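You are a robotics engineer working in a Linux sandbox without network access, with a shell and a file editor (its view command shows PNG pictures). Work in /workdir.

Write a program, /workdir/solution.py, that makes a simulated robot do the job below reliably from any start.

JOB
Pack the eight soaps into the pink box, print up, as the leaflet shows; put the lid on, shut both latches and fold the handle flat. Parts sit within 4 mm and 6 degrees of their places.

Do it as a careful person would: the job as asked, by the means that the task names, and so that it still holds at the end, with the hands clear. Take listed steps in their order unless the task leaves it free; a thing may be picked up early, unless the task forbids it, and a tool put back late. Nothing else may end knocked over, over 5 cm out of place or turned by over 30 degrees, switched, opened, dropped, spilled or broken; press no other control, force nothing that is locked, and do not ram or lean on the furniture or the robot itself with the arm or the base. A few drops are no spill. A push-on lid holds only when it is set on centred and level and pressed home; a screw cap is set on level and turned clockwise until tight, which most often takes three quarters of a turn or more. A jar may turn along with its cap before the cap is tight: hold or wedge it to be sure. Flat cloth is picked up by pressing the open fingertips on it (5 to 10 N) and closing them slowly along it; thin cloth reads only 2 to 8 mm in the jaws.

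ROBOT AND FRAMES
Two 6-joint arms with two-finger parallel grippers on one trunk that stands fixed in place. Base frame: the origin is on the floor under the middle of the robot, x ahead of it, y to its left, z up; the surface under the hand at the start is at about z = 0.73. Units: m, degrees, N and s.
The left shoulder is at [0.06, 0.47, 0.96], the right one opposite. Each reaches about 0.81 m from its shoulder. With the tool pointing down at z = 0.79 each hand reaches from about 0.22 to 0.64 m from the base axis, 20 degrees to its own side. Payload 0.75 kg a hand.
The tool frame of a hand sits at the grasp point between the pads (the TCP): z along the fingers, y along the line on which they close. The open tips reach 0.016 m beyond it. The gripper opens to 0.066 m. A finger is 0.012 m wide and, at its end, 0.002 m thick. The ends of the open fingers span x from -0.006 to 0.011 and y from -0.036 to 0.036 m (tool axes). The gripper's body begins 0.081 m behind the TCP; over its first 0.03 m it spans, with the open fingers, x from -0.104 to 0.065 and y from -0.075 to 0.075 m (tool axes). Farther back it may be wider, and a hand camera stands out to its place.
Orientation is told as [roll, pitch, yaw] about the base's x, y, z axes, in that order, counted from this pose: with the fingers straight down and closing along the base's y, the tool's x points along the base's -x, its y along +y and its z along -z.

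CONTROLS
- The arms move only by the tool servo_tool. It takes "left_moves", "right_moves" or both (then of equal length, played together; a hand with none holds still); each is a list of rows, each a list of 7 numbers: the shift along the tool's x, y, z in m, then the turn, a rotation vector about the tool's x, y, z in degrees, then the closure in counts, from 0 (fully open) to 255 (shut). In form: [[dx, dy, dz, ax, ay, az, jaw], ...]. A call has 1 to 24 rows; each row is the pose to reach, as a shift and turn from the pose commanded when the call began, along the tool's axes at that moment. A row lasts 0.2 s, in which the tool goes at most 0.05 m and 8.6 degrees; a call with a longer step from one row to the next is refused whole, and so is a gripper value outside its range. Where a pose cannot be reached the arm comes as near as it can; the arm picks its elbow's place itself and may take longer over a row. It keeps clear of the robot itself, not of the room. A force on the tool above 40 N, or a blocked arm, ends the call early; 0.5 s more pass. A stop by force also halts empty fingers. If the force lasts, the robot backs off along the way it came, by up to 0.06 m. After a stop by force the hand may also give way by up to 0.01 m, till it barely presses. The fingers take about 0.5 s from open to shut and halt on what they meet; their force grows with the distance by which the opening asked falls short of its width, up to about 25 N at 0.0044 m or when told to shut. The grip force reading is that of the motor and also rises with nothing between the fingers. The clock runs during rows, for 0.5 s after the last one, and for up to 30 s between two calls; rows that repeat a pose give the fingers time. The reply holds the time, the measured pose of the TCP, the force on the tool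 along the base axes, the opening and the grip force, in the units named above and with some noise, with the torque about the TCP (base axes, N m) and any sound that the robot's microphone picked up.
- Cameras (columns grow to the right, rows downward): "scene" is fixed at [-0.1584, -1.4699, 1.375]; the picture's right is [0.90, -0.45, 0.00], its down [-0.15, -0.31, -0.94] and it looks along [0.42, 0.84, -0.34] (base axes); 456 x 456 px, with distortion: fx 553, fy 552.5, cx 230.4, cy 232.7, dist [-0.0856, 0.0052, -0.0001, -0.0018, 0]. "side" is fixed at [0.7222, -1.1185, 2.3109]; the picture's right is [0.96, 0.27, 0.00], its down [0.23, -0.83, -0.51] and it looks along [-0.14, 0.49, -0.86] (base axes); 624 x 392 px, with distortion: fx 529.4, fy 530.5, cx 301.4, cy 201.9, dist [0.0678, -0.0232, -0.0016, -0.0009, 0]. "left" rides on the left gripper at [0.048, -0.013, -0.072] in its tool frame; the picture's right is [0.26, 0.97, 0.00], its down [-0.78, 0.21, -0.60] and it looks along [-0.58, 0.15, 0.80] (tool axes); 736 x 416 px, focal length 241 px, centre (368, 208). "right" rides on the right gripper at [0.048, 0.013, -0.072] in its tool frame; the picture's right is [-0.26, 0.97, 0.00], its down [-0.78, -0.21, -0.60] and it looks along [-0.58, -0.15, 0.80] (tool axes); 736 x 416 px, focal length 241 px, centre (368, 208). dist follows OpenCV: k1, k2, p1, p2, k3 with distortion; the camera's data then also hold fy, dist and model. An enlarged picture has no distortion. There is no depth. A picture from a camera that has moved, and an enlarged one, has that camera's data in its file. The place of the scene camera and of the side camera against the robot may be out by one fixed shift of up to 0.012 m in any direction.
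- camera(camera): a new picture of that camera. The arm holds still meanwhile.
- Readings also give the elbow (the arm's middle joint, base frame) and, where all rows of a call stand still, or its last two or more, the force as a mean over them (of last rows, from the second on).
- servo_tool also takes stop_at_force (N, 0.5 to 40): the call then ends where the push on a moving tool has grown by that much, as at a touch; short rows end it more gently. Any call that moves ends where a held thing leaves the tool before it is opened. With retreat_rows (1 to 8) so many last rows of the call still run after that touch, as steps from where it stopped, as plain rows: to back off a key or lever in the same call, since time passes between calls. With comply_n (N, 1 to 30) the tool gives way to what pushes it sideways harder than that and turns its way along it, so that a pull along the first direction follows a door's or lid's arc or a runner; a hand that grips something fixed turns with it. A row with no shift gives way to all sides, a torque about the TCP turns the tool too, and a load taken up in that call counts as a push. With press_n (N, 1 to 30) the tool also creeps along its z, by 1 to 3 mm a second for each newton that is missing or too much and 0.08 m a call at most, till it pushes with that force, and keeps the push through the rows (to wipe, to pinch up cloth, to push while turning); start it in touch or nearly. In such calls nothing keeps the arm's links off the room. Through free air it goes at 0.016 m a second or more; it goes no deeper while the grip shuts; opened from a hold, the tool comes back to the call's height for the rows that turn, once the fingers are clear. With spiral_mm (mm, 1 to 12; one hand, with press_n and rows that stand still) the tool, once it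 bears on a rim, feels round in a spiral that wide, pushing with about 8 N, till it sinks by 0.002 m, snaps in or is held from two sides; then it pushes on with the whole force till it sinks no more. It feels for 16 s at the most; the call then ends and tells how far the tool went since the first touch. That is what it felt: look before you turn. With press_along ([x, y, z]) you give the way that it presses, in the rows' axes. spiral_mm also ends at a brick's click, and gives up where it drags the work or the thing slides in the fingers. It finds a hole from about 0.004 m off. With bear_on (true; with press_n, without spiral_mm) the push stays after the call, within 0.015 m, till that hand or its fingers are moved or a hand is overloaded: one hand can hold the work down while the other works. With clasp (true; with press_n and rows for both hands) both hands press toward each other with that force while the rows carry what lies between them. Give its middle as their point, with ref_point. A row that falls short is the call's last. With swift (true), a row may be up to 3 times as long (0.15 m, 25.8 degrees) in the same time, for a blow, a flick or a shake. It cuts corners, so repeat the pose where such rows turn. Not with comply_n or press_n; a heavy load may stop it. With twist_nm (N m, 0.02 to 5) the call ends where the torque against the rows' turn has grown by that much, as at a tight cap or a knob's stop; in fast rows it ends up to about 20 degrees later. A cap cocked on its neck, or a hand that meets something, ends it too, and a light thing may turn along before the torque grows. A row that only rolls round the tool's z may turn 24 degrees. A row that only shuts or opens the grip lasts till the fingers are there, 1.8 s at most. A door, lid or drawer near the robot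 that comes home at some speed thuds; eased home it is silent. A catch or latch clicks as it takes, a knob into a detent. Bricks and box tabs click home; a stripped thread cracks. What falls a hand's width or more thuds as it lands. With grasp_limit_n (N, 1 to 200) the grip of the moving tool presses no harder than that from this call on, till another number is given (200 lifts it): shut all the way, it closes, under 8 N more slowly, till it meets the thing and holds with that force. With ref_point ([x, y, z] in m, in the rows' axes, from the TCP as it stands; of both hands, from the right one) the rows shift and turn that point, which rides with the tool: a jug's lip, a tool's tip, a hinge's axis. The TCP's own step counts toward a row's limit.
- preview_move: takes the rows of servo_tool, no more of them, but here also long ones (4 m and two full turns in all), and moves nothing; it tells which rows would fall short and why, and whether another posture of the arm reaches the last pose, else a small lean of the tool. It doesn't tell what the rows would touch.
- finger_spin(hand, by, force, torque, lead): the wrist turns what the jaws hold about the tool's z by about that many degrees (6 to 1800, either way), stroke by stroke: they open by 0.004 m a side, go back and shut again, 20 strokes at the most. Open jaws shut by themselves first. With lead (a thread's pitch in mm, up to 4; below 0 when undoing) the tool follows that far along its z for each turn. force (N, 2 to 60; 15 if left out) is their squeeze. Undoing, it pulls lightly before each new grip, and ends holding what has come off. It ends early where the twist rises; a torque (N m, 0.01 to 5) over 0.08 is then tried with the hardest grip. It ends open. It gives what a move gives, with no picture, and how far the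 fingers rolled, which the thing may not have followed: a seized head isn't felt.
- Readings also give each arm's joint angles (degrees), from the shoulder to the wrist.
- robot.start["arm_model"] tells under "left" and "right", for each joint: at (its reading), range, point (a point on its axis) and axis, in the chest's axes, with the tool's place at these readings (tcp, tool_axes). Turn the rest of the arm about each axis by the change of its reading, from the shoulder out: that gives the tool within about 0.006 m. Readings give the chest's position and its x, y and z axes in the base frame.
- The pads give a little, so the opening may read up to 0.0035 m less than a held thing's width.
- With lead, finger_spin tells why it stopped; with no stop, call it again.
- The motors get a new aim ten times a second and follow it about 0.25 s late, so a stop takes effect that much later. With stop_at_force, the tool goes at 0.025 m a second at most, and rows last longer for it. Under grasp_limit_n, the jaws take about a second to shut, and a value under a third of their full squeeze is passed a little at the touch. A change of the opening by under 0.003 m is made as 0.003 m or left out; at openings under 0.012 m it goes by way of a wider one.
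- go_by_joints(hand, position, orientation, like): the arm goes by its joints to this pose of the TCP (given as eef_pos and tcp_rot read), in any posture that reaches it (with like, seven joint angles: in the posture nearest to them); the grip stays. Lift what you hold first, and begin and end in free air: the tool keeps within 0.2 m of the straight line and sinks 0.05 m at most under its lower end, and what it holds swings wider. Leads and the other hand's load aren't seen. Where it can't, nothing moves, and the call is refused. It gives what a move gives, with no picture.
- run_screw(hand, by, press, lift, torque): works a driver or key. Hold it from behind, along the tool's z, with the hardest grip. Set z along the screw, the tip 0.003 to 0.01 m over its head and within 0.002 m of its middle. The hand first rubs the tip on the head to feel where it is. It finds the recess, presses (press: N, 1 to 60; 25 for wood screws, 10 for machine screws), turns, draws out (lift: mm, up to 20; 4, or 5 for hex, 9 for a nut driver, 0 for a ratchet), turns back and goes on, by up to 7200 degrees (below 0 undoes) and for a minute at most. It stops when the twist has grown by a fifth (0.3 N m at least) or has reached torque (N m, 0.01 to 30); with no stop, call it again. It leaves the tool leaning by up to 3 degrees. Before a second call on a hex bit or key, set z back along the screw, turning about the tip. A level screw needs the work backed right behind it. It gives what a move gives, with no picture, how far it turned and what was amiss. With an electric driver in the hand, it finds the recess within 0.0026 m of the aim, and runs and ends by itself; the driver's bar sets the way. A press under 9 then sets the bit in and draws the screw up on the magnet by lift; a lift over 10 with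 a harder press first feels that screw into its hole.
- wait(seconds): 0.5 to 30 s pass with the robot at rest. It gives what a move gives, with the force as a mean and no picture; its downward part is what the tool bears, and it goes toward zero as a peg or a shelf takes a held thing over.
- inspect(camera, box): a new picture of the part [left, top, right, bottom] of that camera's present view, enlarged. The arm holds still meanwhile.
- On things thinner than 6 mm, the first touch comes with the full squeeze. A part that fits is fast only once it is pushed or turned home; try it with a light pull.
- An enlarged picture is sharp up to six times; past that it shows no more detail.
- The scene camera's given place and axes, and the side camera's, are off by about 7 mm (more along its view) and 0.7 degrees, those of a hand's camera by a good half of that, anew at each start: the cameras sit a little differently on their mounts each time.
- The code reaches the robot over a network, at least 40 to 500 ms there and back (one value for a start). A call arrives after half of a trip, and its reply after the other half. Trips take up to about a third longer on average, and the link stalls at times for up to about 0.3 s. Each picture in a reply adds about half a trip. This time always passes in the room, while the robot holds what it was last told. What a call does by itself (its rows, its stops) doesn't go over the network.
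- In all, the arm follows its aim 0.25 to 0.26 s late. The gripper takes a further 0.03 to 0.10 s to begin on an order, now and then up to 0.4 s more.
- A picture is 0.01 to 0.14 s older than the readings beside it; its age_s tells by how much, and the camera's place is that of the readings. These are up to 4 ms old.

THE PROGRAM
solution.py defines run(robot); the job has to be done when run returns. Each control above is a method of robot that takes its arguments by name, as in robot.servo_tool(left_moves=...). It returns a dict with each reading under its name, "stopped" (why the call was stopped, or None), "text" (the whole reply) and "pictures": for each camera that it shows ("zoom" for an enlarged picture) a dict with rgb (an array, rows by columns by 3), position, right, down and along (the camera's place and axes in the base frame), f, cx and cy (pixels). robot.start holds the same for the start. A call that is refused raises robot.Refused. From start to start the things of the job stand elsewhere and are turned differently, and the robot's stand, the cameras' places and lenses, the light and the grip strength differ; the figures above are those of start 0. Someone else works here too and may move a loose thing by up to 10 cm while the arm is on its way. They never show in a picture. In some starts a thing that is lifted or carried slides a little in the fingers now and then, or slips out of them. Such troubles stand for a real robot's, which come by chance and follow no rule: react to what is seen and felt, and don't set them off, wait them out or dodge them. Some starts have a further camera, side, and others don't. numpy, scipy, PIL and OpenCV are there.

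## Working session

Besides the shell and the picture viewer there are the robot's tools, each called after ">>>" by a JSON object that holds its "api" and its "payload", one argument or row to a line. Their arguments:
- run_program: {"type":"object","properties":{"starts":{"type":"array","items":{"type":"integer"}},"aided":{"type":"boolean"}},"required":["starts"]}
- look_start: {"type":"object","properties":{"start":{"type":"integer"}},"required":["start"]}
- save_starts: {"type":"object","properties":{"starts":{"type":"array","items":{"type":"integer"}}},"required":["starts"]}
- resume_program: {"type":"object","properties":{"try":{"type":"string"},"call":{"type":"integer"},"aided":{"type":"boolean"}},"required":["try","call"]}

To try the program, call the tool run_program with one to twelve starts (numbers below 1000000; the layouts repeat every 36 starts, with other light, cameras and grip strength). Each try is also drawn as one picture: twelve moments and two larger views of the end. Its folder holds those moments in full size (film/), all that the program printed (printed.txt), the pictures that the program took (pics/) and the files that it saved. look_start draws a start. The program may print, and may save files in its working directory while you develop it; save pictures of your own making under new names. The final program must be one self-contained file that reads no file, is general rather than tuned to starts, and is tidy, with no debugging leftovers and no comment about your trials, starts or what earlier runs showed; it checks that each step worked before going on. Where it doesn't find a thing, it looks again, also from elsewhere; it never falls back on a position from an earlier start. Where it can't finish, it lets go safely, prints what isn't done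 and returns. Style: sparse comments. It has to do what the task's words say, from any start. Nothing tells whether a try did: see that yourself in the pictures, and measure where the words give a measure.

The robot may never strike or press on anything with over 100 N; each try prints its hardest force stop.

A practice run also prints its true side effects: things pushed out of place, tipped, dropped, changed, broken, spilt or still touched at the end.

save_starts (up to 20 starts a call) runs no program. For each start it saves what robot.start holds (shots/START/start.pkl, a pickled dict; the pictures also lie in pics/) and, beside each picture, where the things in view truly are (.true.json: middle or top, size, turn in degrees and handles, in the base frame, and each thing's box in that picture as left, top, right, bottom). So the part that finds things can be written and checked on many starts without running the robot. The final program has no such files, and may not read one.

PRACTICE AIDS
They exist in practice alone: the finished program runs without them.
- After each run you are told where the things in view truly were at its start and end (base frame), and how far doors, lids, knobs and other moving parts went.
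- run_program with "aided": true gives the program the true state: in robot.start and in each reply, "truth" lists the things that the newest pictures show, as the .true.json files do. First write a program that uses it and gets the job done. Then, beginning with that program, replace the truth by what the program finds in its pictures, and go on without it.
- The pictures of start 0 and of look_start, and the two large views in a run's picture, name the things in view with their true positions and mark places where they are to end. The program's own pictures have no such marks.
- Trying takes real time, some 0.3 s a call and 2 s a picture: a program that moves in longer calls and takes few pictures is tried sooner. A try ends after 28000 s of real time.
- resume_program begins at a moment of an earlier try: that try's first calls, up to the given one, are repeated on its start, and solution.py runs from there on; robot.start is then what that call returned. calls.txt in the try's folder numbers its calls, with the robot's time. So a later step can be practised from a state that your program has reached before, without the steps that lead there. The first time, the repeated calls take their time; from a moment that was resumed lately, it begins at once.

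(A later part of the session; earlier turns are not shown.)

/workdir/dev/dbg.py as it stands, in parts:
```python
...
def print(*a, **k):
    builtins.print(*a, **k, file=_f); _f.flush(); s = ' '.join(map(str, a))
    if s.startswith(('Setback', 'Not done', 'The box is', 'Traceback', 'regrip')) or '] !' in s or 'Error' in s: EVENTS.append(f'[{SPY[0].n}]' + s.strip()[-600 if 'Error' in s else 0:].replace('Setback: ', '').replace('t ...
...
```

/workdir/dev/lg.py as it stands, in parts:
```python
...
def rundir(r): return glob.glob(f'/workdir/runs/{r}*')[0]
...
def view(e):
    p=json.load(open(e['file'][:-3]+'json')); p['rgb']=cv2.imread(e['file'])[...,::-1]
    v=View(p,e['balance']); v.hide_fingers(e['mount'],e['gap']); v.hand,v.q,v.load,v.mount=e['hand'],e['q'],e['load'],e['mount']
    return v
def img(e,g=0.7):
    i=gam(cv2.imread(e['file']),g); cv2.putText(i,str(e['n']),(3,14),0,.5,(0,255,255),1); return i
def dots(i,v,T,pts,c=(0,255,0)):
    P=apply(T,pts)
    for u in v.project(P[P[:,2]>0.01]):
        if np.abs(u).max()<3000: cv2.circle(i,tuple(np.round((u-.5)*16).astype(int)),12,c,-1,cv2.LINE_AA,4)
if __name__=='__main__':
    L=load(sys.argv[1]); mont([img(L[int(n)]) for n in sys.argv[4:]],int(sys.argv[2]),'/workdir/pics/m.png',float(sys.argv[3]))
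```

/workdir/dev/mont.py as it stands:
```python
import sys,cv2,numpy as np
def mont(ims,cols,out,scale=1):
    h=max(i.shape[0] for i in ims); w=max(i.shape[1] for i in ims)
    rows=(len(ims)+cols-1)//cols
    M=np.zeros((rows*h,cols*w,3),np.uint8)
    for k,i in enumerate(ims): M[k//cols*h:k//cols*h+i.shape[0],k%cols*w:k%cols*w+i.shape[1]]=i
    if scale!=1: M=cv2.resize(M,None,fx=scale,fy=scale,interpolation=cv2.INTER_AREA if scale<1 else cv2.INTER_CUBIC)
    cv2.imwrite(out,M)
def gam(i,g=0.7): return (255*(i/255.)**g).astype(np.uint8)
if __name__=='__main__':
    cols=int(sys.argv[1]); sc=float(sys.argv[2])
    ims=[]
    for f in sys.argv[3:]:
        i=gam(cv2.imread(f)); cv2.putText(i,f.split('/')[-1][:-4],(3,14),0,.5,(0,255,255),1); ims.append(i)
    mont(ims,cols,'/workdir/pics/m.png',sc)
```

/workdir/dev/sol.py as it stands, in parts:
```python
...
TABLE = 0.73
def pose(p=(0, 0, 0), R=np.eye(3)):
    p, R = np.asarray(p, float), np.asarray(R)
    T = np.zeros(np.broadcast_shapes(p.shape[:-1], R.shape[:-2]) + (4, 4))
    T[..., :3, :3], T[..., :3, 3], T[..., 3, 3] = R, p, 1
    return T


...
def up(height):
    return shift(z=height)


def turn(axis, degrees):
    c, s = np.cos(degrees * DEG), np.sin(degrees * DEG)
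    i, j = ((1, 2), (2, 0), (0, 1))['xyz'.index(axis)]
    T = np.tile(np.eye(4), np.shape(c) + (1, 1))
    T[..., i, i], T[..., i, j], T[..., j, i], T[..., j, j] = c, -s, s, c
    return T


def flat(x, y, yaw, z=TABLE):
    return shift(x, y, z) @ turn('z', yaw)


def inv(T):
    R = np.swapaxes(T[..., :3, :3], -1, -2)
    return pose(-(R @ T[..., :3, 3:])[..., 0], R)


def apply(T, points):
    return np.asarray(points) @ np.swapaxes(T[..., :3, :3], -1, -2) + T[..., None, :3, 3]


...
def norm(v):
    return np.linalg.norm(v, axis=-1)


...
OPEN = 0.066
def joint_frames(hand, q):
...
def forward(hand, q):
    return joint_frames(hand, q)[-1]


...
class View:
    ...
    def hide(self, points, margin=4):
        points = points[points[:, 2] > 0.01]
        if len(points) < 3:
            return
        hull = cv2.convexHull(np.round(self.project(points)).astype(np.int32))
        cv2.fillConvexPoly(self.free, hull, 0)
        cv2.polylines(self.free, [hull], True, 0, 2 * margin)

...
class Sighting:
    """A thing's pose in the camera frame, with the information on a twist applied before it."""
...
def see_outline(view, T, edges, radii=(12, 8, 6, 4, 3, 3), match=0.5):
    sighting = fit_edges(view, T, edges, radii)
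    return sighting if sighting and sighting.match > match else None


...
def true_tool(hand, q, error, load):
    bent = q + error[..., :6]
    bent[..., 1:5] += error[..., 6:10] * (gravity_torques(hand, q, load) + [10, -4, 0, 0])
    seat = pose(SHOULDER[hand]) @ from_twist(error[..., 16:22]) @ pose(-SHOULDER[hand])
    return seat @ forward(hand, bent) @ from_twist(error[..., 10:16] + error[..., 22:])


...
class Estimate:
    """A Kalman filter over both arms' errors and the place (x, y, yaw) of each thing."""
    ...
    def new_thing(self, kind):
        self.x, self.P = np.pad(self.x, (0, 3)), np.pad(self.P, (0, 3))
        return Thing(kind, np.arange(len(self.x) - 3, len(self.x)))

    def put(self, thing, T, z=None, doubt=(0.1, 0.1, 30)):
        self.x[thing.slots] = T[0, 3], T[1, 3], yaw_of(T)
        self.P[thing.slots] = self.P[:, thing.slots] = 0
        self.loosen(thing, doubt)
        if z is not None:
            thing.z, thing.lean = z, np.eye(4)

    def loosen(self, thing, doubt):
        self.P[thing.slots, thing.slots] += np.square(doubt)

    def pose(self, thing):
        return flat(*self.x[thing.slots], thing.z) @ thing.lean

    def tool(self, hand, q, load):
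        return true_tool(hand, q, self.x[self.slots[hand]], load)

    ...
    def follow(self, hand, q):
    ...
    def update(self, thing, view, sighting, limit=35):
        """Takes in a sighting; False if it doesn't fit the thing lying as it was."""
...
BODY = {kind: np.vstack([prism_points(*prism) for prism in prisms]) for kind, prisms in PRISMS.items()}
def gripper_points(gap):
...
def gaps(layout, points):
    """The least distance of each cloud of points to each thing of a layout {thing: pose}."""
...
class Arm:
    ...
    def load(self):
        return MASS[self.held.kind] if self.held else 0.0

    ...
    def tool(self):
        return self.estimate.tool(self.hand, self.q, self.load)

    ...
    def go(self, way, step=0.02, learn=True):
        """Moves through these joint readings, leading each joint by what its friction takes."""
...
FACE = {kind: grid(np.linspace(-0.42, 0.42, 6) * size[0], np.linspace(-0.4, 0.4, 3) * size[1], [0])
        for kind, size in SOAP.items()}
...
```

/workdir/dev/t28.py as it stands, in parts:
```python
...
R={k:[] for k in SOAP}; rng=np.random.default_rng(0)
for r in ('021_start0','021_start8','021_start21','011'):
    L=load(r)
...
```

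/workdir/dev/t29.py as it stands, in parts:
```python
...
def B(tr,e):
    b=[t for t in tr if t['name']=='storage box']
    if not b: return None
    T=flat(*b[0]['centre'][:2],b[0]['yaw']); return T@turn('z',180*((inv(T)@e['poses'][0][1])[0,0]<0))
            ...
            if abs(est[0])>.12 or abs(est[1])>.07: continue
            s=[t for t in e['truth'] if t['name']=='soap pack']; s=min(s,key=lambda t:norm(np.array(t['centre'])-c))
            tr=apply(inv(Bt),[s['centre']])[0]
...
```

View /workdir/pics/m.png

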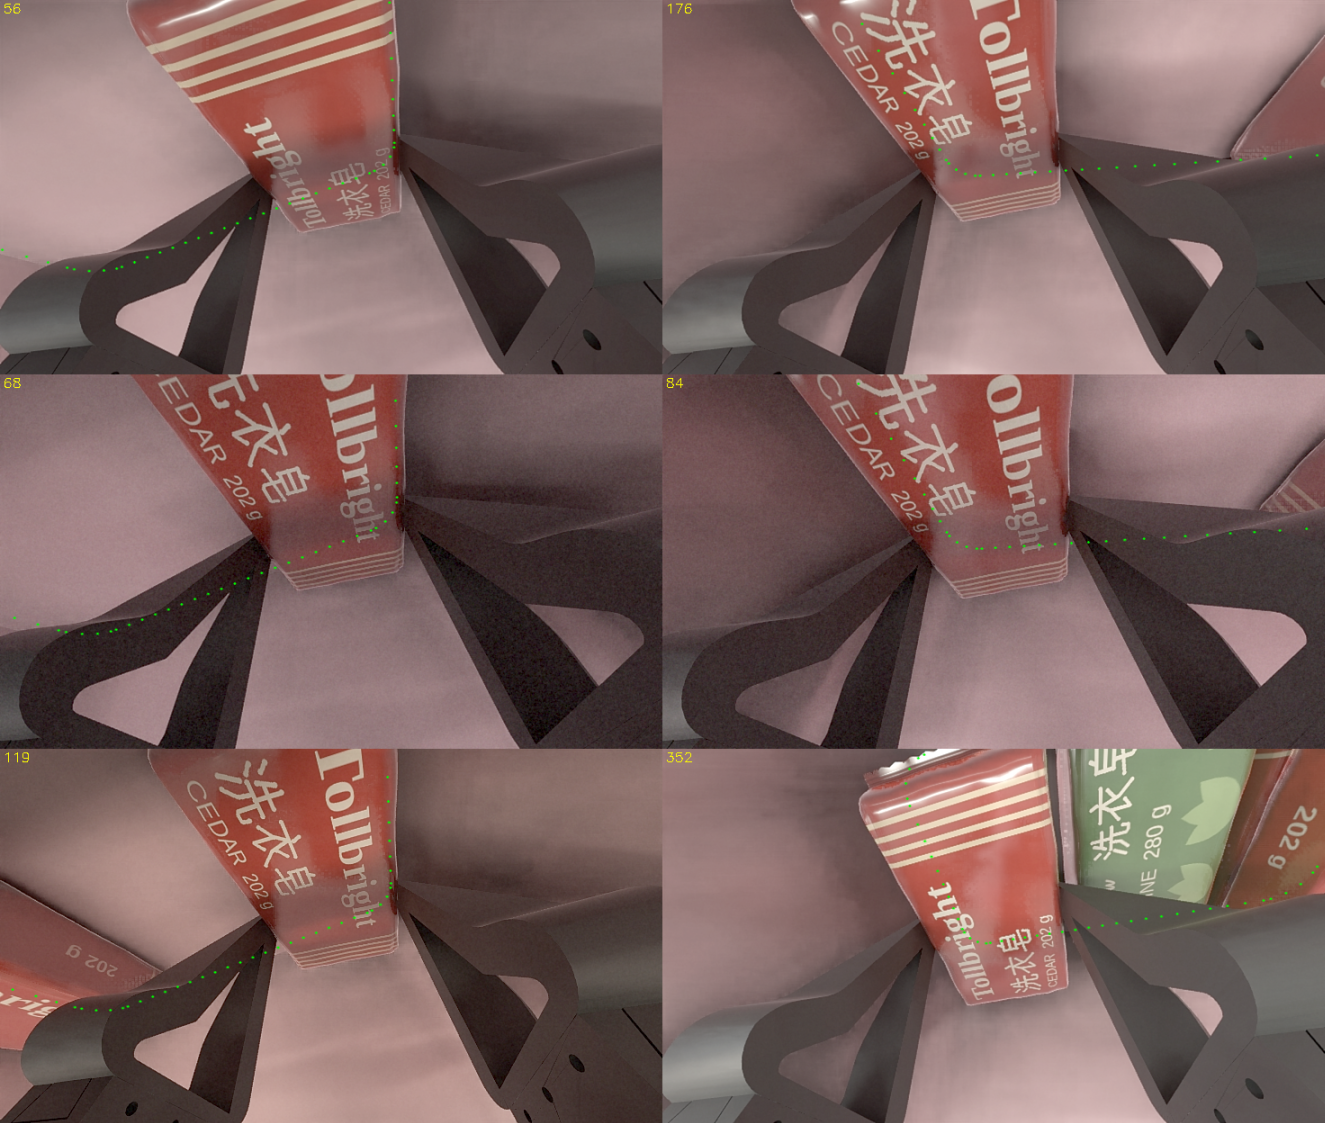

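```bash
cd /workdir/dev && cat > replay.py <<'E'
from lg import *
import sol
from types import SimpleNamespace as NS
def true_box(e):
    b=[t for t in e['truth'] if t['name']=='storage box']
    if not b: return None
    T=flat(*b[0]['centre'][:2],b[0]['yaw']); return T@turn('z',180*((inv(T)@e['poses'][0][1])[0,0]<0))
def prepare(r):
    f=f'/tmp/rp_{r}.pkl'
    if os.path.exists(f): return pickle.load(open(f,'rb'))
    L=list(load(r).values()); last=None
    for e in L:
        Bt=true_box(e); last=e['Bt']=last if Bt is None else Bt; e['test']=None
        if e['hand']=='right' and e['load'] in(.202,.28,.165) and e['grasp'] is not None:
            S=e['cam']@inv(e['mount'])@e['grasp']; h={.202:.035,.28:.044,.165:.03}[e['load']]; c=(S@up(-h/2))[:3,3]; est=apply(inv(e['poses'][0][1]),[c])[0]
            if abs(est[0])<.12 and abs(est[1])<.07:
                if est[2]>.2 and not any(s[0]==0 for s in e['seen']):
                    v=view(e); v.hide(apply(inv(e['mount'])@e['grasp'],BODY['red']),5); s=see_outline(v,inv(e['cam'])@e['poses'][0][1],box_edges)
                    if s: e['seen'].append((0,s.T,s.information,s.match,s.seen))
                if est[2]<.12:
                    s=min([t for t in e['truth'] if t['name']=='soap pack'],key=lambda t:norm(np.array(t['centre'])-c)); e['test']=(e['grasp']@up(-h/2),apply(inv(last),[s['centre']])[0])
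    pickle.dump(L,open(f,'wb')); return L
def replay(L,extra=None):
    E=Estimate(); things=[E.new_thing(k) for k,_,_ in L[0]['poses']]; out=[]; old=[None]*10
    for e in L:
        v=NS(hand=e['hand'],q=e['q'],load=e['load'],mount=e['mount']); E.follow(v.hand,v.q)
        for t in things: E.loosen(t,(.0001,.0001,.03))
        if e['test'] is not None:
            G,tr=e['test']; sl=np.r_[E.slots['right'],things[0].slots]; X=E.x[sl]+1e-5*np.eye(len(sl)+1)[:,1:]
            p=(inv(flat(*X[:,sol.ERRORS:].T))@sol.true_tool('right',v.q,X[:,:sol.ERRORS],v.load)@G)[:,:3,3]; J=(p[1:]-p[0]).T/1e-5
            out.append((e['n'],tr,(tr-p[0])*1000,np.sqrt(np.diag(J@E.P[np.ix_(sl,sl)]@J.T))*1000))
        for i,T,inf,m,seen in e['seen']:
            t=things[i]; s=Sighting(T,inf,m,seen); P=e['poses'][i][1]
            moved=old[i] is None or abs(P[2,3]-t.z)>1e-4
            if moved or not E.update(t,v,s):
                if i==0 and old[0] is not None and any(x.z>TABLE+.0 and 0 for x in things): pass
                E.put(t,E.tool(v.hand,v.q,v.load)@v.mount@T,P[2,3]); E.update(t,v,s,1e9)
                if i==0 and (inv(E.pose(t))@P)[0,0]<0: E.x[t.slots[2]]+=180
            old[i]=P
    return out
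RUNS=['021_start0','021_start8','021_start21']+[f'022_start{s}' for s in(101,102,103,104,105,107,108,109,110,112)]
def firsts(o):
    a=[x for x in o if x[1][2]<.04 and abs(x[1][0])>.05]; b=[x for x in a if x[1][0]*a[0][1][0]<0]
    return a[:1]+b[:1]
if __name__=='__main__':
    for r in RUNS:
        o=replay(prepare(r)); print(r,*[f'{n} {d.round(1)} sd{sd.round(1)}' for n,tr,d,sd in firsts(o)])
E
python replay.py
```

```text
021_start0 69 [ 1.8 -0.9 -0.8] sd[1.9 2.6 1.2] 123 [-0.1 -2.  -1.1] sd[1.2 3.1 1.2]
021_start8 57 [-0.  -1.  -2.2] sd[1.7 3.2 1.5] 118 [-0.1 -0.8 -0.5] sd[1.4 1.6 0.9]
021_start21 61 [ 1.1  1.8 -0.3] sd[1.3 1.9 1.1] 103 [-0.9  0.2 -1.5] sd[1.3 2.  1. ]
022_start101 56 [ 0.8  4.6 -0.4] sd[1.5 2.1 1.4] 176 [ 0.9  3.2 -1.1] sd[1.2 2.1 1. ]
022_start102 45 [-0.8  2.6 -2.4] sd[1.9 3.6 1.7] 107 [-1.8  0.3 -0.4] sd[1.6 2.3 1.1]
022_start103 77 [ 0.5  2.2 -3.1] sd[1.9 2.6 1.3] 119 [ 1.9 -0.2 -2.5] sd[1.4 3.1 1.3]
022_start104 67 [-2.9  2.4 -1.1] sd[1.5 3.6 1.6] 115 [-3.   0.5 -0.6] sd[1.6 2.6 1.2]
022_start105 69 [-1.5  3.8 -2.9] sd[1.7 2.9 1.6] 170 [-1.5  2.6 -1.4] sd[1.1 2.3 1.2]
022_start107 241 [ 1.7 -0.3 -2.2] sd[1.2 1.9 1.2] 264 [ 0.6  0.6 -1.7] sd[1.1 2.  1.1]
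022_start108 61 [ 0.9  0.9 -1.2] sd[1.5 2.1 1.1] 109 [ 1.1 -0.7 -1.4] sd[1.2 2.6 1.1]
022_start109 68 [-2.4 -0.9 -2. ] sd[1.2 1.6 1.2] 84 [-1.5  2.9 -1.6] sd[1.1 1.8 1.1]
022_start110 51 [ 1.1  0.3 -1.9] sd[1.2 2.2 1. ] 119 [ 3.5  4.7 -0.9] sd[1.1 1.5 0.9]
022_start112 55 [ 1.  -1.4 -0.8] sd[1.5 2.4 1.1] 80 [ 0.2 -0.3 -1.1] sd[1.4 2.6 1.1]
```

```bash
cd /workdir && for x in "104 196 234" "105 190 213" "107 50 76" "111 30 90"; do set -- $x; echo "== $1"; python - $1 $2 $3 <<'E'
import sys,re
s,a,b=sys.argv[1],int(sys.argv[2]),int(sys.argv[3]); on=False
for l in open(f'runs/022_start{s}/log.txt'):
    m=re.match(r'\s*\[(\d+)\]',l)
    if m: on=a<=int(m[1])<=b
    if on: print(l.rstrip()[:150])
E
done; cat > dev/lt.py <<'E'
import sys,re,glob
r,a,b=sys.argv[1],int(sys.argv[2]),int(sys.argv[3]); on=False
for l in open(glob.glob(f'/workdir/runs/{r}*')[0]+'/log.txt'):
    m=re.match(r'\s*\[(\d+)\]',l)
    if m: on=a<=int(m[1])<=b
    if on: print(l.rstrip()[:170])
E
```

```text
== 104
   [197] r sees r0.91
   [203] r sees
   [206] r sees  lost:r
Setback: the red soap is not where it was
   [210] r sees b1.00 g0.88 c0.91 lost:r
   [213] l sees g0.90 c0.93 c0.86 lost:r
   [215] l sees g0.94 c0.93 c0.89 lost:r
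   [218] l sees c0.91 lost:r
   [221] r sees b0.97 r0.75 g0.88 lost:r
   [223] r sees b0.98 r0.88 r0.90 g0.88 g0.92 c0.97 r0.85
move red drag right [ 0.611 -0.009] [0.411 0.011] -82.0
   [225] r sees r0.92
   [226] ! right hand out of reach, approached as far as the arm can: row 9 (row 9: joint 2 at its end (1 is at the shoulder); short by 0.005 m and 0.
   [230] r sees
   [232] r sees  lost:r
Setback: the red soap is not where it was
== 105
   [196] r sees r0.94  tip in green [  5.3  -0.1 -14.3] [-0.1 -9.1 -0.1]
settled [ 1.1  1.5 -0.2] [-3.7 -1.5 -1.3]
   [199] r sees r0.94  tip in green [  5.3  -0.1 -14.3] [-0.  -9.  -0.1]
settled [-0.1  0.3  0.5] [ 1.7  0.9 -4.6]
   [203] r sees b0.90 r0.88 r0.88 g0.87
PACKED 2 True True [-0.1  0.8] 0.1 true (array([0.1, 1. , 0. ]), np.float64(1.0))
-- checkpoint 203 cpu 39 wall 277
move red drag right [ 0.294 -0.316] [ 0.274 -0.176] -77.0
   [205] r sees r0.95
   [206] ! stopped in row 9 (right hand): the force on the tool passed its limit at 56 N (the readings are from after the stop); the commanded pose is
Setback: the right arm was stopped
move red drag right [ 0.294 -0.316] [ 0.274 -0.176] -77.0
   [209] r sees r0.95
   [211] r sees r0.95
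   [212] ! stopped in row 9 (right hand): the force on the tool passed its limit at 47 N (the readings are from after the stop); the commanded pose is
Setback: the right arm was stopped
move red drag right [ 0.304 -0.31 ] [ 0.284 -0.17 ] -77.0
== 107
   [51] r sees   tip in red [ -2.2  -0.1 -19.6] [  0.9  -0.5 179.7]
   [54] r sees   tip in red [ -2.2  -0.1 -19.6] [  1.1  -0.5 179.7]
move box slide right [ 0.334 -0.238] [ 0.42 -0.26] -82.0
   [60] r sees b0.63
   [63] r sees
   [66] r sees
   [69] r sees
Setback: the box is not where it was
   [71] r sees r0.90 lost:b
   [75] l sees r0.91 r0.81 g0.92 c0.95 g0.87 c0.92 lost:b
== 111
   [33] r sees r0.85
   [44] r sees   NOT IN HAND
   [45] r sees   NOT IN HAND
Setback: the red soap is not seen in the fingers
   [49] r sees   tip in red [  9.3  -0.  -13.2] [   1.3  -39.6 -179.4]
   [52] r sees   tip in red [  8.    0.2 -13.5] [   1.3  -40.  -179.1]
move red carry right [ 0.541 -0.119] [ 0.59 -0.51] 90.0
   [57] r sees r0.94
   [65] r sees   tip in red [  1.7   0.  -16.2] [  0.5 -14.8 180. ]
   [69] r sees   NOT IN HAND
move box slide right [ 0.428 -0.311] [ 0.44 -0.28] 98.0
   [77] r sees l1.00 r0.83
   [79] r sees l1.00 r0.83
   [81] r sees l1.00 r0.93
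Setback: the box is not where it was
   [83] r sees l0.97 r0.90 r0.93 lost:b
   [86] l sees r0.88 r0.90 g0.91 c0.93 g0.83 c0.92 lost:b
   [88] l sees r0.89 g0.94 c0.93 c0.94 lost:b
   [90] l sees r0.91 c0.96 lost:b
```

```bash
cd /workdir/dev && cat > pv.py <<'E'
from lg import *
out=[]
for a in sys.argv[3:]:
    s,ns=a.split(':'); L=load(s if '_' in s else '022_start'+s)
    for n in ns.split(','):
        e=L[int(n)]; i=img(e); v=view(e); cv2.putText(i,s,(60,14),0,.5,(0,255,255),1)
        for k,P,known in e['poses']:
            if abs(P[0,3])>.01: dots(i,v,inv(e['cam'])@P,FACE[k][::1 if k in('box','lid') else 5],(0,255,0) if known else (0,0,255))
        out.append(i)
mont(out,int(sys.argv[1]),'/workdir/pics/m.png',float(sys.argv[2]))
E
python pv.py 3 0.62 104:197,203,206 107:60,63,69 111:44,69,77 111:81 106:10 105:205
```

```text
(no output)
```

View /workdir/pics/m.png

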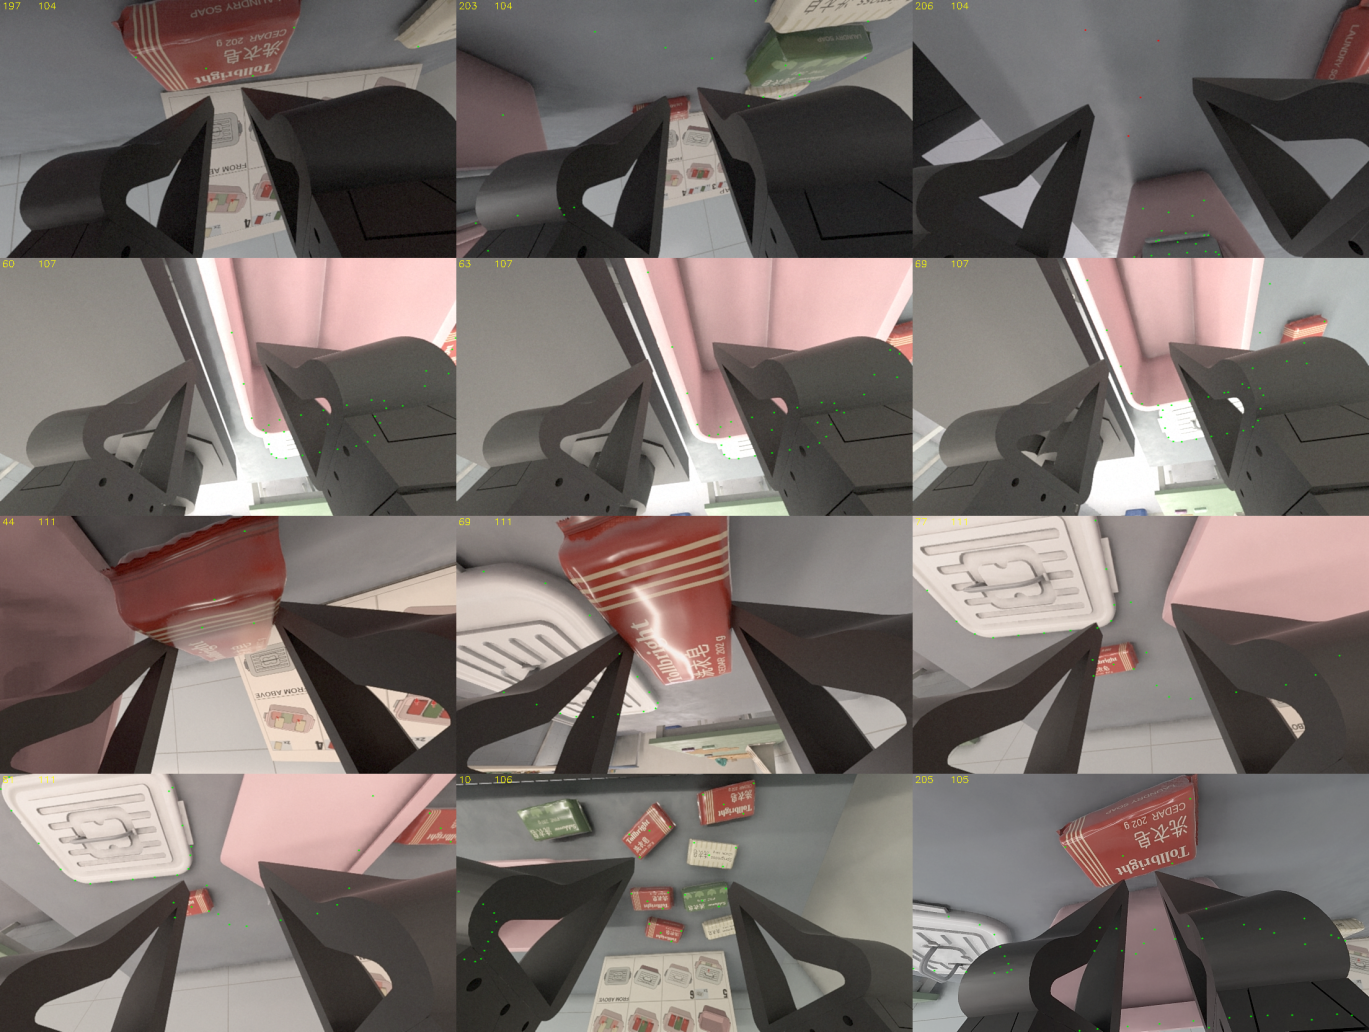

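```bash
cd /workdir/dev && ls ../runs/022_start111/film ../runs/022_start105/film | head -40; sed -n 64,80p ../runs/022_start111/calls.txt | cut -c1-150; python - <<'E'
from lg import *
L=load('022_start111')
for n,e in L.items():
    if 30<n<90: print(n,[(t['centre'],t['yaw'],t.get('tilt')) for t in e['truth'] if t['name']=='storage box'],(e['cam']@inv(e['mount']))[:3,3],e['q'].round())
E
```

```text
../runs/022_start105/film:
00_0s.png
01_22s.png
02_45s.png
03_72s.png
04_90s.png
05_122s.png
06_145s.png
07_185s.png
08_239s.png
09_281s.png
10_361s.png
11_412s.png

../runs/022_start111/film:
00_0s.png
01_22s.png
02_49s.png
03_68s.png
04_91s.png
05_126s.png
06_152s.png
07_189s.png
08_224s.png
09_264s.png
10_328s.png
11_379s.png
64 101.2 s servo_tool
65 101.4 s camera
66 107.2 s servo_tool
67 110.3 s servo_tool
68 110.4 s camera
69 110.6 s camera
70 112.5 s servo_tool
71 113.6 s servo_tool
72 114.7 s servo_tool
73 115.7 s servo_tool
74 117.2 s servo_tool
75 118.8 s servo_tool
76 126.3 s servo_tool
77 126.4 s camera
78 128.1 s servo_tool
79 128.3 s camera
80 129.8 s servo_tool
33 [([0.414, -0.25, 0.811], -29.0, 78)] [ 0.552  -0.1403  0.8062] [ 44.  34.  70. -56.  38.  87.]
44 [([0.414, -0.25, 0.811], -29.0, 78)] [ 0.5567 -0.1458  0.7952] [ 43.  33.  69. -55.  38.  87.]
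45 [([0.414, -0.25, 0.811], -29.0, 78)] [ 0.5567 -0.1459  0.7953] [ 43.  33.  69. -55.  38.  87.]
49 [([0.414, -0.25, 0.811], -29.0, 78)] [ 0.5556 -0.142   0.9335] [ 43.  45.  62. -40.  51.  66.]
52 [([0.414, -0.25, 0.811], -29.0, 78)] [ 0.5178 -0.1138  0.7955] [ 48.  34.  71. -56.  39.  92.]
57 [([0.414, -0.25, 0.811], -29.0, 78)] [ 0.542  -0.1175  0.8108] [ 40.  27.  45. -16.  62.  52.]
65 [([0.414, -0.25, 0.811], -29.0, 78)] [ 0.5368 -0.1177  0.7926] [ 40.  25.  45. -15.  61.  51.]
69 [([0.412, -0.257, 0.811], -32.0, 78)] [ 0.5878 -0.5052  0.7933] [  2.  32.  60. -19.  64.  98.]
77 [([0.412, -0.257, 0.811], -32.0, 78)] [ 0.4313 -0.4024  0.9307] [11. 71. 95. -3. 66.  9.]
79 [([0.412, -0.257, 0.811], -32.0, 78)] [ 0.4146 -0.4035  0.9728] [11. 77. 94. -3. 73.  9.]
81 [([0.412, -0.257, 0.811], -32.0, 78)] [ 0.4318 -0.3657  0.9946] [17. 73. 85. -4. 78. 14.]
83 [([0.412, -0.257, 0.811], -32.0, 78)] [ 0.4473 -0.291   1.0786] [ 25.  57.  47.  -3. 111.   0.]
86 [([0.412, -0.257, 0.811], -32.0, 78)] [0.2991 0.2028 1.0337] [-48.  72.  76.  -2.  94. -31.]
88 [([0.412, -0.257, 0.811], -32.0, 78)] [0.4503 0.1902 1.034 ] [-36.  43.  31.  -1. 110. -20.]
```

```bash
cd /workdir/dev && python lt.py 022_start111 0 34; sed -n 24,36p ../runs/022_start111/calls.txt; python - <<'E'
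from lg import *
L=load('022_start111')
for n,e in L.items():
    if n<34: print(n,[(t['centre'],t['yaw'],t.get('tilt')) for t in e['truth'] if t['name']=='storage box'],(e['cam']@inv(e['mount']))[:3,3],e['q'].round())
ims=[cv2.imread(f'/workdir/runs/022_start{s}/film/{f}') for s,f in ((111,'02_49s.png'),(111,'03_68s.png'),(105,'10_361s.png'),(105,'11_412s.png'))]
print(ims[0].shape); mont(ims,2,'/workdir/pics/m.png',.8)
E
```

```text
   [7] r sees b0.98 r0.88 r0.87 r0.96 c0.95
   [9] r sees b0.96 r0.91 l1.00
   [12] r sees b0.93 r0.86 r0.90 c0.90
   [15] r sees l1.00
   [22] l sees r0.89 c0.97 c0.94 g0.94
   [24] l sees r0.87 r0.90 g0.91 c0.93 c0.91 g0.84
   [26] l sees b1.00 r0.85 r0.88 r0.89 g0.95 c0.97 g0.49 c0.96
   [28] l sees r0.90 r0.90 c0.96
-- checkpoint 28 cpu 4 wall 32
move red carry right [ 0.574 -0.15 ] [ 0.59 -0.59] 90.0
   [33] r sees r0.85
24 33.6 s camera
25 36.2 s servo_tool
26 36.4 s camera
27 39.2 s servo_tool
28 39.4 s camera
29 49.4 s servo_tool
30 55.0 s servo_tool
31 55.8 s servo_tool
32 55.9 s camera
33 56.1 s camera
34 57.3 s servo_tool
35 58.4 s servo_tool
36 59.4 s servo_tool
7 [([0.426, -0.316, 0.805], 0.0, 0)] [ 0.4158 -0.2735  1.0999] [27. 70. 61.  1. 96.  1.]
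9 [([0.426, -0.316, 0.805], 0.0, 0)] [ 0.4495 -0.3218  1.0568] [ 18.  62.  58.   4. 101.  43.]
12 [([0.426, -0.316, 0.805], 0.0, 0)] [ 0.4389 -0.2869  1.0589] [ 28.  61.  55.  -9. 103. -34.]
15 [([0.426, -0.316, 0.805], 0.0, 0)] [ 0.5099 -0.6007  1.0523] [-17.  48.  36.  -2. 112.   0.]
22 [([0.426, -0.316, 0.805], 0.0, 0)] [0.3835 0.1702 1.0754] [-44.  62.  54.   0.  96.  -2.]
24 [([0.426, -0.316, 0.805], 0.0, 0)] [0.2954 0.2059 1.0361] [-48.  73.  77.  -3.  93. -30.]
26 [([0.426, -0.316, 0.805], 0.0, 0)] [0.3541 0.0211 1.0316] [-59.  37.  21.   4. 103.  -7.]
28 [([0.426, -0.316, 0.805], 0.0, 0)] [0.4946 0.1996 1.022 ] [-36.  57.  57.   7.  74. -20.]
33 [([0.414, -0.25, 0.811], -29.0, 78)] [ 0.552  -0.1403  0.8062] [ 44.  34.  70. -56.  38.  87.]
(400, 640, 3)
```

View /workdir/pics/m.png

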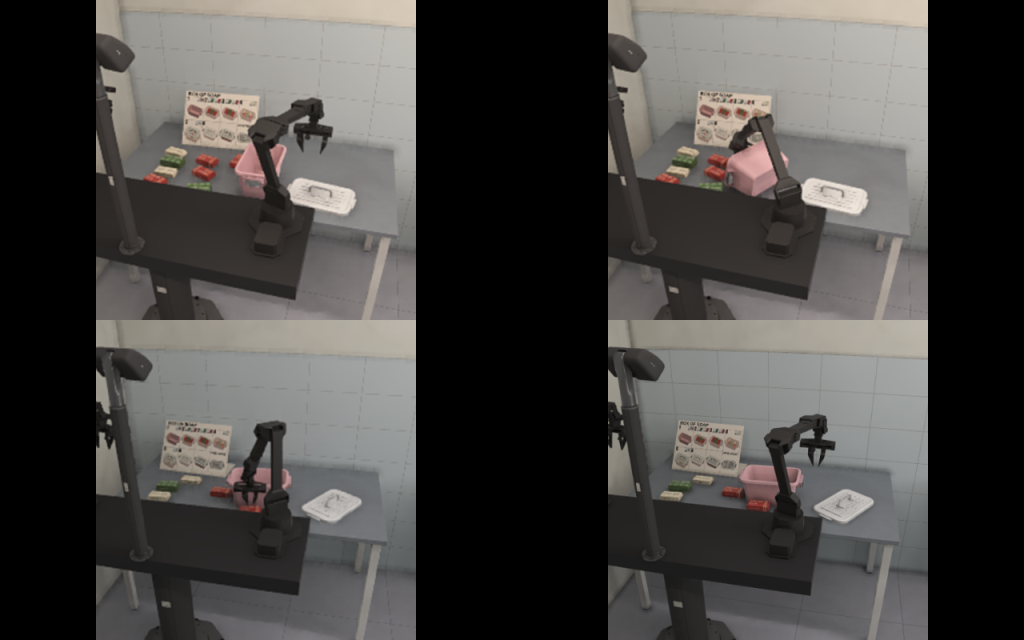

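```bash
cd /workdir/dev && cat > t30.py <<'E'
from lg import *
r=sys.argv[1]; a,b=int(sys.argv[2]),int(sys.argv[3])
L=load(r); G=pickle.load(open(rundir(r)+'/go.pkl','rb')); e=[x for n,x in L.items() if n<=a][-1]; er=[x for n,x in L.items() if n<=b and x['hand']=='right'][-1]
E=Estimate(); box=E.new_thing('box'); lay={box:e['poses'][0][1]}
off=inv(forward('right',er['q']))@er['cam']@inv(er['mount'])
for g in G:
    if a<=g['n']<=b:
        print(g['n'],g['hand'],g['q0'].round(),'->',g['way'].round().tolist(),'F',g['force'],(g['command']-g['q']).round(1))
        if g['hand']=='right':
            c=[g['q0'],*g['way']]; w=np.vstack([np.linspace(x,y,8) for x,y in zip(c,c[1:])]); T=forward('right',w)@off; pts=gripper_points(OPEN); P=apply(T,pts)
            print('  grip',(gaps(lay,P)[:,0]*1000).round()); F=joint_frames('right',w); 
            print('  fore',(gaps(lay,np.linspace(F[2][:,:3,3],F[4][:,:3,3],12,axis=1))[:,0]*1000).round())
            k=gaps(lay,P)[:,0].argmin(); print('  nearest',pts[gaps(lay,P[k][:,None])[:,0].argmin()], 'wrist',F[4][-1,:3,3], 'tcp',T[-1,:3,3])
E
python t30.py 022_start111 29 32; python t30.py 022_start105 204 208;  python t30.py 022_start101 630 636; python t30.py 022_start110 86 92
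```

```text
29 left [-36.  57.  57.   7.  74. -20.] -> [[-14.0, 100.0, 104.0, 3.0, 84.0, -3.0]] F [ 3.1 -1.1  0.2] [-0.8  0.4 -0.1  0.8  0.6 -0.8]
31 right [-19. 101. 105.  -4.  85. -21.] -> [[-19.0, 101.0, 99.0, -4.0, 90.0, -21.0], [43.0, 41.0, 69.0, -48.0, 43.0, 77.0], [43.0, 34.0, 70.0, -55.0, 38.0, 86.0]] F [0.3 0.3 0.6] [-0.1 -0.6  0.2 -0.3 -0.4  0.1]
  grip [182. 185. 189. 192. 196. 199. 203. 206. 206. 188. 158. 117.  81.  51.  25.  23.  23.  21.  21.  14.   8.   7.   7.   6.]
  fore [386. 390. 394. 398. 401. 405. 409. 412. 412. 388. 355. 318. 281. 238. 191. 163. 163. 155. 149. 142. 135. 128. 122. 116.]
  nearest [-0.018  -0.075  -0.0744] wrist [ 0.4228 -0.1306  0.9582] tcp [ 0.5583 -0.1349  0.814 ]
204 right [22. 62. 66.  5. 97.  1.] -> [[37.0, 95.0, 127.0, -8.0, 47.0, 38.0], [37.0, 78.0, 135.0, -16.0, 22.0, 47.0]] F [ 1.  -0.6  1.7] [ 0.  -1.3 -0.1  0.2  0.3 -0.1]
  grip [122. 111.  99.  84.  68.  54.  49.  57.  57.  50.  46.  44.  43.  43.  43.  45.]
  fore [335. 325. 313. 299. 284. 270. 259. 253. 253. 238. 224. 211. 198. 187. 176. 167.]
  nearest [-0.0228 -0.0592 -0.0414] wrist [ 0.2417 -0.3329  1.0093] tcp [ 0.2877 -0.3163  0.8166]
207 right [ 37.  69. 135. -47.  11.  78.] -> [[37.0, 72.0, 135.0, -38.0, 13.0, 69.0], [37.0, 74.0, 134.0, -31.0, 16.0, 62.0], [37.0, 77.0, 134.0, -27.0, 18.0, 58.0]] F [ 0.3 -0.7 -2.4] [ 0.1  1.2  0.  -1.5 -0.4  1.4]
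  grip [29. 30. 32. 34. 33. 32. 32. 32. 32. 31. 31. 30. 30. 30. 30. 30. 30. 30. 30. 30. 30. 30. 30. 30.]
  fore [138. 139. 140. 141. 142. 143. 144. 145. 145. 147. 148. 149. 150. 151. 153. 154. 154. 155. 156. 157. 159. 160. 161. 162.]
  nearest [-0.102  -0.022  -0.0954] wrist [ 0.2454 -0.3301  1.0066] tcp [ 0.3073 -0.3112  0.8186]
208 right [ 37.  77. 133. -25.  19.  57.] -> [[37.0, 78.0, 135.0, -16.0, 22.0, 47.0]] F [ 2.4  2.6 -2.2] [ 0.3  1.1  0.3 -0.1  0.   0. ]
  grip [28. 30. 33. 35. 38. 40. 42. 45.]
  fore [161. 162. 163. 164. 164. 165. 166. 167.]
  nearest [-0.0266  0.061  -0.0514] wrist [ 0.2419 -0.333   1.0088] tcp [ 0.2877 -0.3163  0.816 ]
630 right [  3. 104. 114.  30.  61. -66.] -> [[31.0, 67.0, 82.0, -4.0, 74.0, 23.0]] F [-4.  -2.3 -1.4] [ 0.1 -0.6 -0.6 -0.6  0.3  0.3]
  grip [151. 138. 126. 114. 103.  92.  81.  67.]
  fore [337. 332. 326. 321. 314. 305. 293. 279.]
  nearest [0.0079 0.0353 0.0156] wrist [ 0.412  -0.2598  1.1587] tcp [ 0.4264 -0.2739  0.9646]
631 right [31. 66. 82. -5. 74. 24.] -> [[31.0, 65.0, 86.0, -4.0, 69.0, 23.0]] F [ 2.1  1.8 19.9] [-0.2 -1.6  1.2 -0.2 -0.   0.2]
  grip [62. 58. 55. 51. 48. 44. 41. 37.]
  fore [274. 270. 267. 263. 260. 256. 252. 249.]
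  nearest [0.0079 0.0353 0.0156] wrist [ 0.412  -0.2599  1.129 ] tcp [ 0.4263 -0.2736  0.9348]
632 right [31. 66. 85. -4. 68. 23.] -> [[31.0, 65.0, 86.0, -4.0, 68.0, 23.0]] F [ 2.2  2.3 29.9] [-0.2 -2.5  1.6 -0.5  0.1  0.4]
  grip [49. 47. 45. 44. 42. 40. 39. 37.]
  fore [259. 258. 256. 255. 253. 252. 250. 249.]
  nearest [0.0079 0.0353 0.0156] wrist [ 0.4106 -0.2596  1.1289] tcp [ 0.426  -0.2734  0.9348]
633 right [31. 66. 86. -4. 68. 23.] -> [[31.0, 65.0, 86.0, -4.0, 69.0, 23.0]] F [-5.8  1.4 32.2] [-0.4 -3.7  1.4 -1.1 -0.   0.5]
  grip [48. 47. 45. 44. 42. 41. 39. 37.]
  fore [259. 258. 256. 255. 253. 252. 251. 249.]
  nearest [0.0079 0.0353 0.0156] wrist [ 0.4135 -0.2597  1.129 ] tcp [ 0.4265 -0.2736  0.9348]
635 right [31. 66. 86. -3. 70. 23.] -> [[3.0, 103.0, 113.0, 30.0, 61.0, -67.0]] F [3.5 1.2 0.6] [ 0.3  0.6 -0.  -0.4 -0.2  0.5]
  grip [ 47.  63.  77.  90. 105. 120. 135. 151.]
  fore [259. 276. 290. 302. 312. 320. 328. 337.]
  nearest [0.0079 0.0353 0.0156] wrist [ 0.2883 -0.4595  1.2062] tcp [ 0.3572 -0.3685  1.048 ]
87 right [ 30.  36.  30.   3. 108.  10.] -> [[31.0, 46.0, 49.0, 6.0, 85.0, 19.0], [34.0, 52.0, 64.0, 7.0, 63.0, 29.0], [34.0, 50.0, 67.0, 7.0, 58.0, 29.0], [34.0, 48.0, 70.0, 7.0, 53.0, 28.0], [34.0, 45.0, 72.0, 8.0, 48.0, 27.0], [34.0, 42.0, 74.0, 8.0, 44.0, 27.0], [34.0, 39.0, 74.0, 9.0, 40.0, 26.0]] F [-1.5 -4.  13.2] [ 0.1 -1.7  0.1 -1.1 -0.   0.3]
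  grip [ 83.  80.  78.  75.  73.  70.  68.  65.  65.  62.  59.  56.  53.  50.  48.  45.  45.  41.  36.  31.  27.  22.  18.  13.  13.   9.   4.  -1.  -5.  -9.  -6.  -9.  -9.
 -14. -18. -22. -20. -22. -26. -31. -31. -36. -37. -36. -37. -37. -37. -35. -35. -36. -37. -36. -35. -36. -37. -36.]
  fore [277. 280. 282. 284. 286. 286. 283. 281. 281. 278. 275. 271. 268. 264. 261. 257. 257. 253. 248. 244. 239. 235. 230. 225. 225. 221. 216. 212. 207. 202. 198. 193. 193.
 189. 184. 180. 175. 170. 166. 161. 161. 157. 152. 147. 143. 138. 134. 129. 129. 125. 120. 115. 111. 106. 102.  97.]
  nearest [-0.0087 -0.0437 -0.0044] wrist [ 0.4615 -0.2013  0.9772] tcp [ 0.5016 -0.1547  0.7884]
88 right [35. 40. 74. 10. 39. 25.] -> [[34.0, 38.0, 74.0, 10.0, 38.0, 25.0]] F [-10.   -0.3  21.5] [-1.3 -3.4  0.2 -1.9  0.2  0.7]
  grip [-36. -37. -36. -36. -37. -37. -35. -37.]
  fore [107. 105. 102.  99.  97.  94.  92.  89.]
  nearest [-0.0228 -0.0381 -0.0414] wrist [ 0.4616 -0.2024  0.969 ] tcp [ 0.5017 -0.1546  0.7805]
89 right [35. 40. 74. 10. 38. 24.] -> [[34.0, 38.0, 74.0, 9.0, 38.0, 25.0]] F [-11.9   0.3  30. ] [-1.8 -4.7  0.5 -2.8  0.5  0.4]
  grip [-36. -36. -37. -37. -37. -37. -35. -37.]
  fore [105. 103. 101.  98.  96.  94.  91.  89.]
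  nearest [ 0.0316 -0.039  -0.0514] wrist [ 0.4612 -0.2014  0.9691] tcp [ 0.5016 -0.1546  0.7805]
92 right [33. 37. 74.  8. 39. 25.] -> [[33.0, 43.0, 73.0, 7.0, 46.0, 27.0], [33.0, 48.0, 69.0, 6.0, 55.0, 28.0], [33.0, 52.0, 63.0, 6.0, 64.0, 29.0]] F [ 0.7  0.8 -4.5] [-0.1  2.  -0.6 -0.5  0.4  0.3]
  grip [-36. -36. -37. -37. -37. -37. -37. -37. -37. -35. -34. -26. -20. -18. -10.  -9.  -9.  -3.   5.  14.  22.  30.  39.  47.]
  fore [ 83.  92. 100. 108. 117. 125. 133. 142. 142. 150. 159. 167. 176. 184. 193. 202. 202. 210. 218. 226. 235. 243. 251. 260.]
  nearest [0.01   0.0339 0.0056] wrist [ 0.4645 -0.2049  1.1399] tcp [ 0.5036 -0.1611  0.9502]
```

```bash
cd /workdir/dev && python lt.py 022_start107 0 12; python lt.py 022_start107 195 215; python lt.py 022_start110 470 495; python lt.py 022_start103 160 175;  python lt.py 022_start103 420 436; python pv.py 3 0.62 107:7,71,81,84 110:476,480 106:24,26,28
```

```text
   [7] r sees r0.89 c0.95
   [10] l sees g0.92 c0.94 c0.92
   [12] l sees g0.92 c0.90 r0.72
   [195] r sees  lost:b
   [197] r sees l1.00 r0.94 lost:b
   [199] r sees l1.00 lost:b
Setback: not found: box
   [201] r sees l0.97 r0.90 lost:b
   [204] l sees r0.91 r0.80 g0.92 c0.94 g0.85 c0.93 lost:b
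   [206] l sees r0.82 g0.92 c0.92 lost:b
   [208] l sees r0.92 c0.96 lost:b
   [211] r sees b0.66 r0.86 g0.90
move box slide right [ 0.334 -0.236] [ 0.42 -0.26] -82.0
   [214] r sees b0.58
   [476] r sees   tip in lid [-2.1  1.7 35.5] [0.2 1.1 0.1]
   [481] r sees   tip in lid [-6.1  4.9 35. ] [0.7 3.6 0.2]
lid [ -1.9  -0.5 146.6] 2.2227329378301075 [-0.5 -1.6 14.5]
Setback: the lid does not go down
   [485] r sees  lost:b tip in lid [-6.   3.9 35.1] [0.5 3.5 0.1]
Setback: the right arm finds no clear way
   [488] r sees  lost:b tip in lid [-5.9  3.8 35.1] [0.5 3.5 0.1]
Setback: the right arm finds no clear way
   [491] r sees  lost:b tip in lid [-5.9  3.8 35.1] [0.5 3.5 0.1]
Setback: the right arm finds no clear way
   [493] r sees  lost:b tip in lid [-5.9  3.8 35.1] [0.5 3.5 0.1]
   [163] r sees g0.94
Setback: a finger landed on the green soap
   [420] r sees
   [431] r sees   tip in lid [ 7.1  0.8 36.4] [ 0.4 -1.5 -0.1]
Setback: the right arm finds no clear way
   [435] r sees   tip in lid [ 7.   0.8 36.4] [ 0.4 -1.4 -0.1]Traceback (most recent call last):
  File "/workdir/dev/pv.py", line 6, in <module>
    e=L[int(n)]; i=img(e); v=view(e); cv2.putText(i,s,(60,14),0,.5,(0,255,255),1)
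      ~^^^^^^^^
KeyError: 81
```

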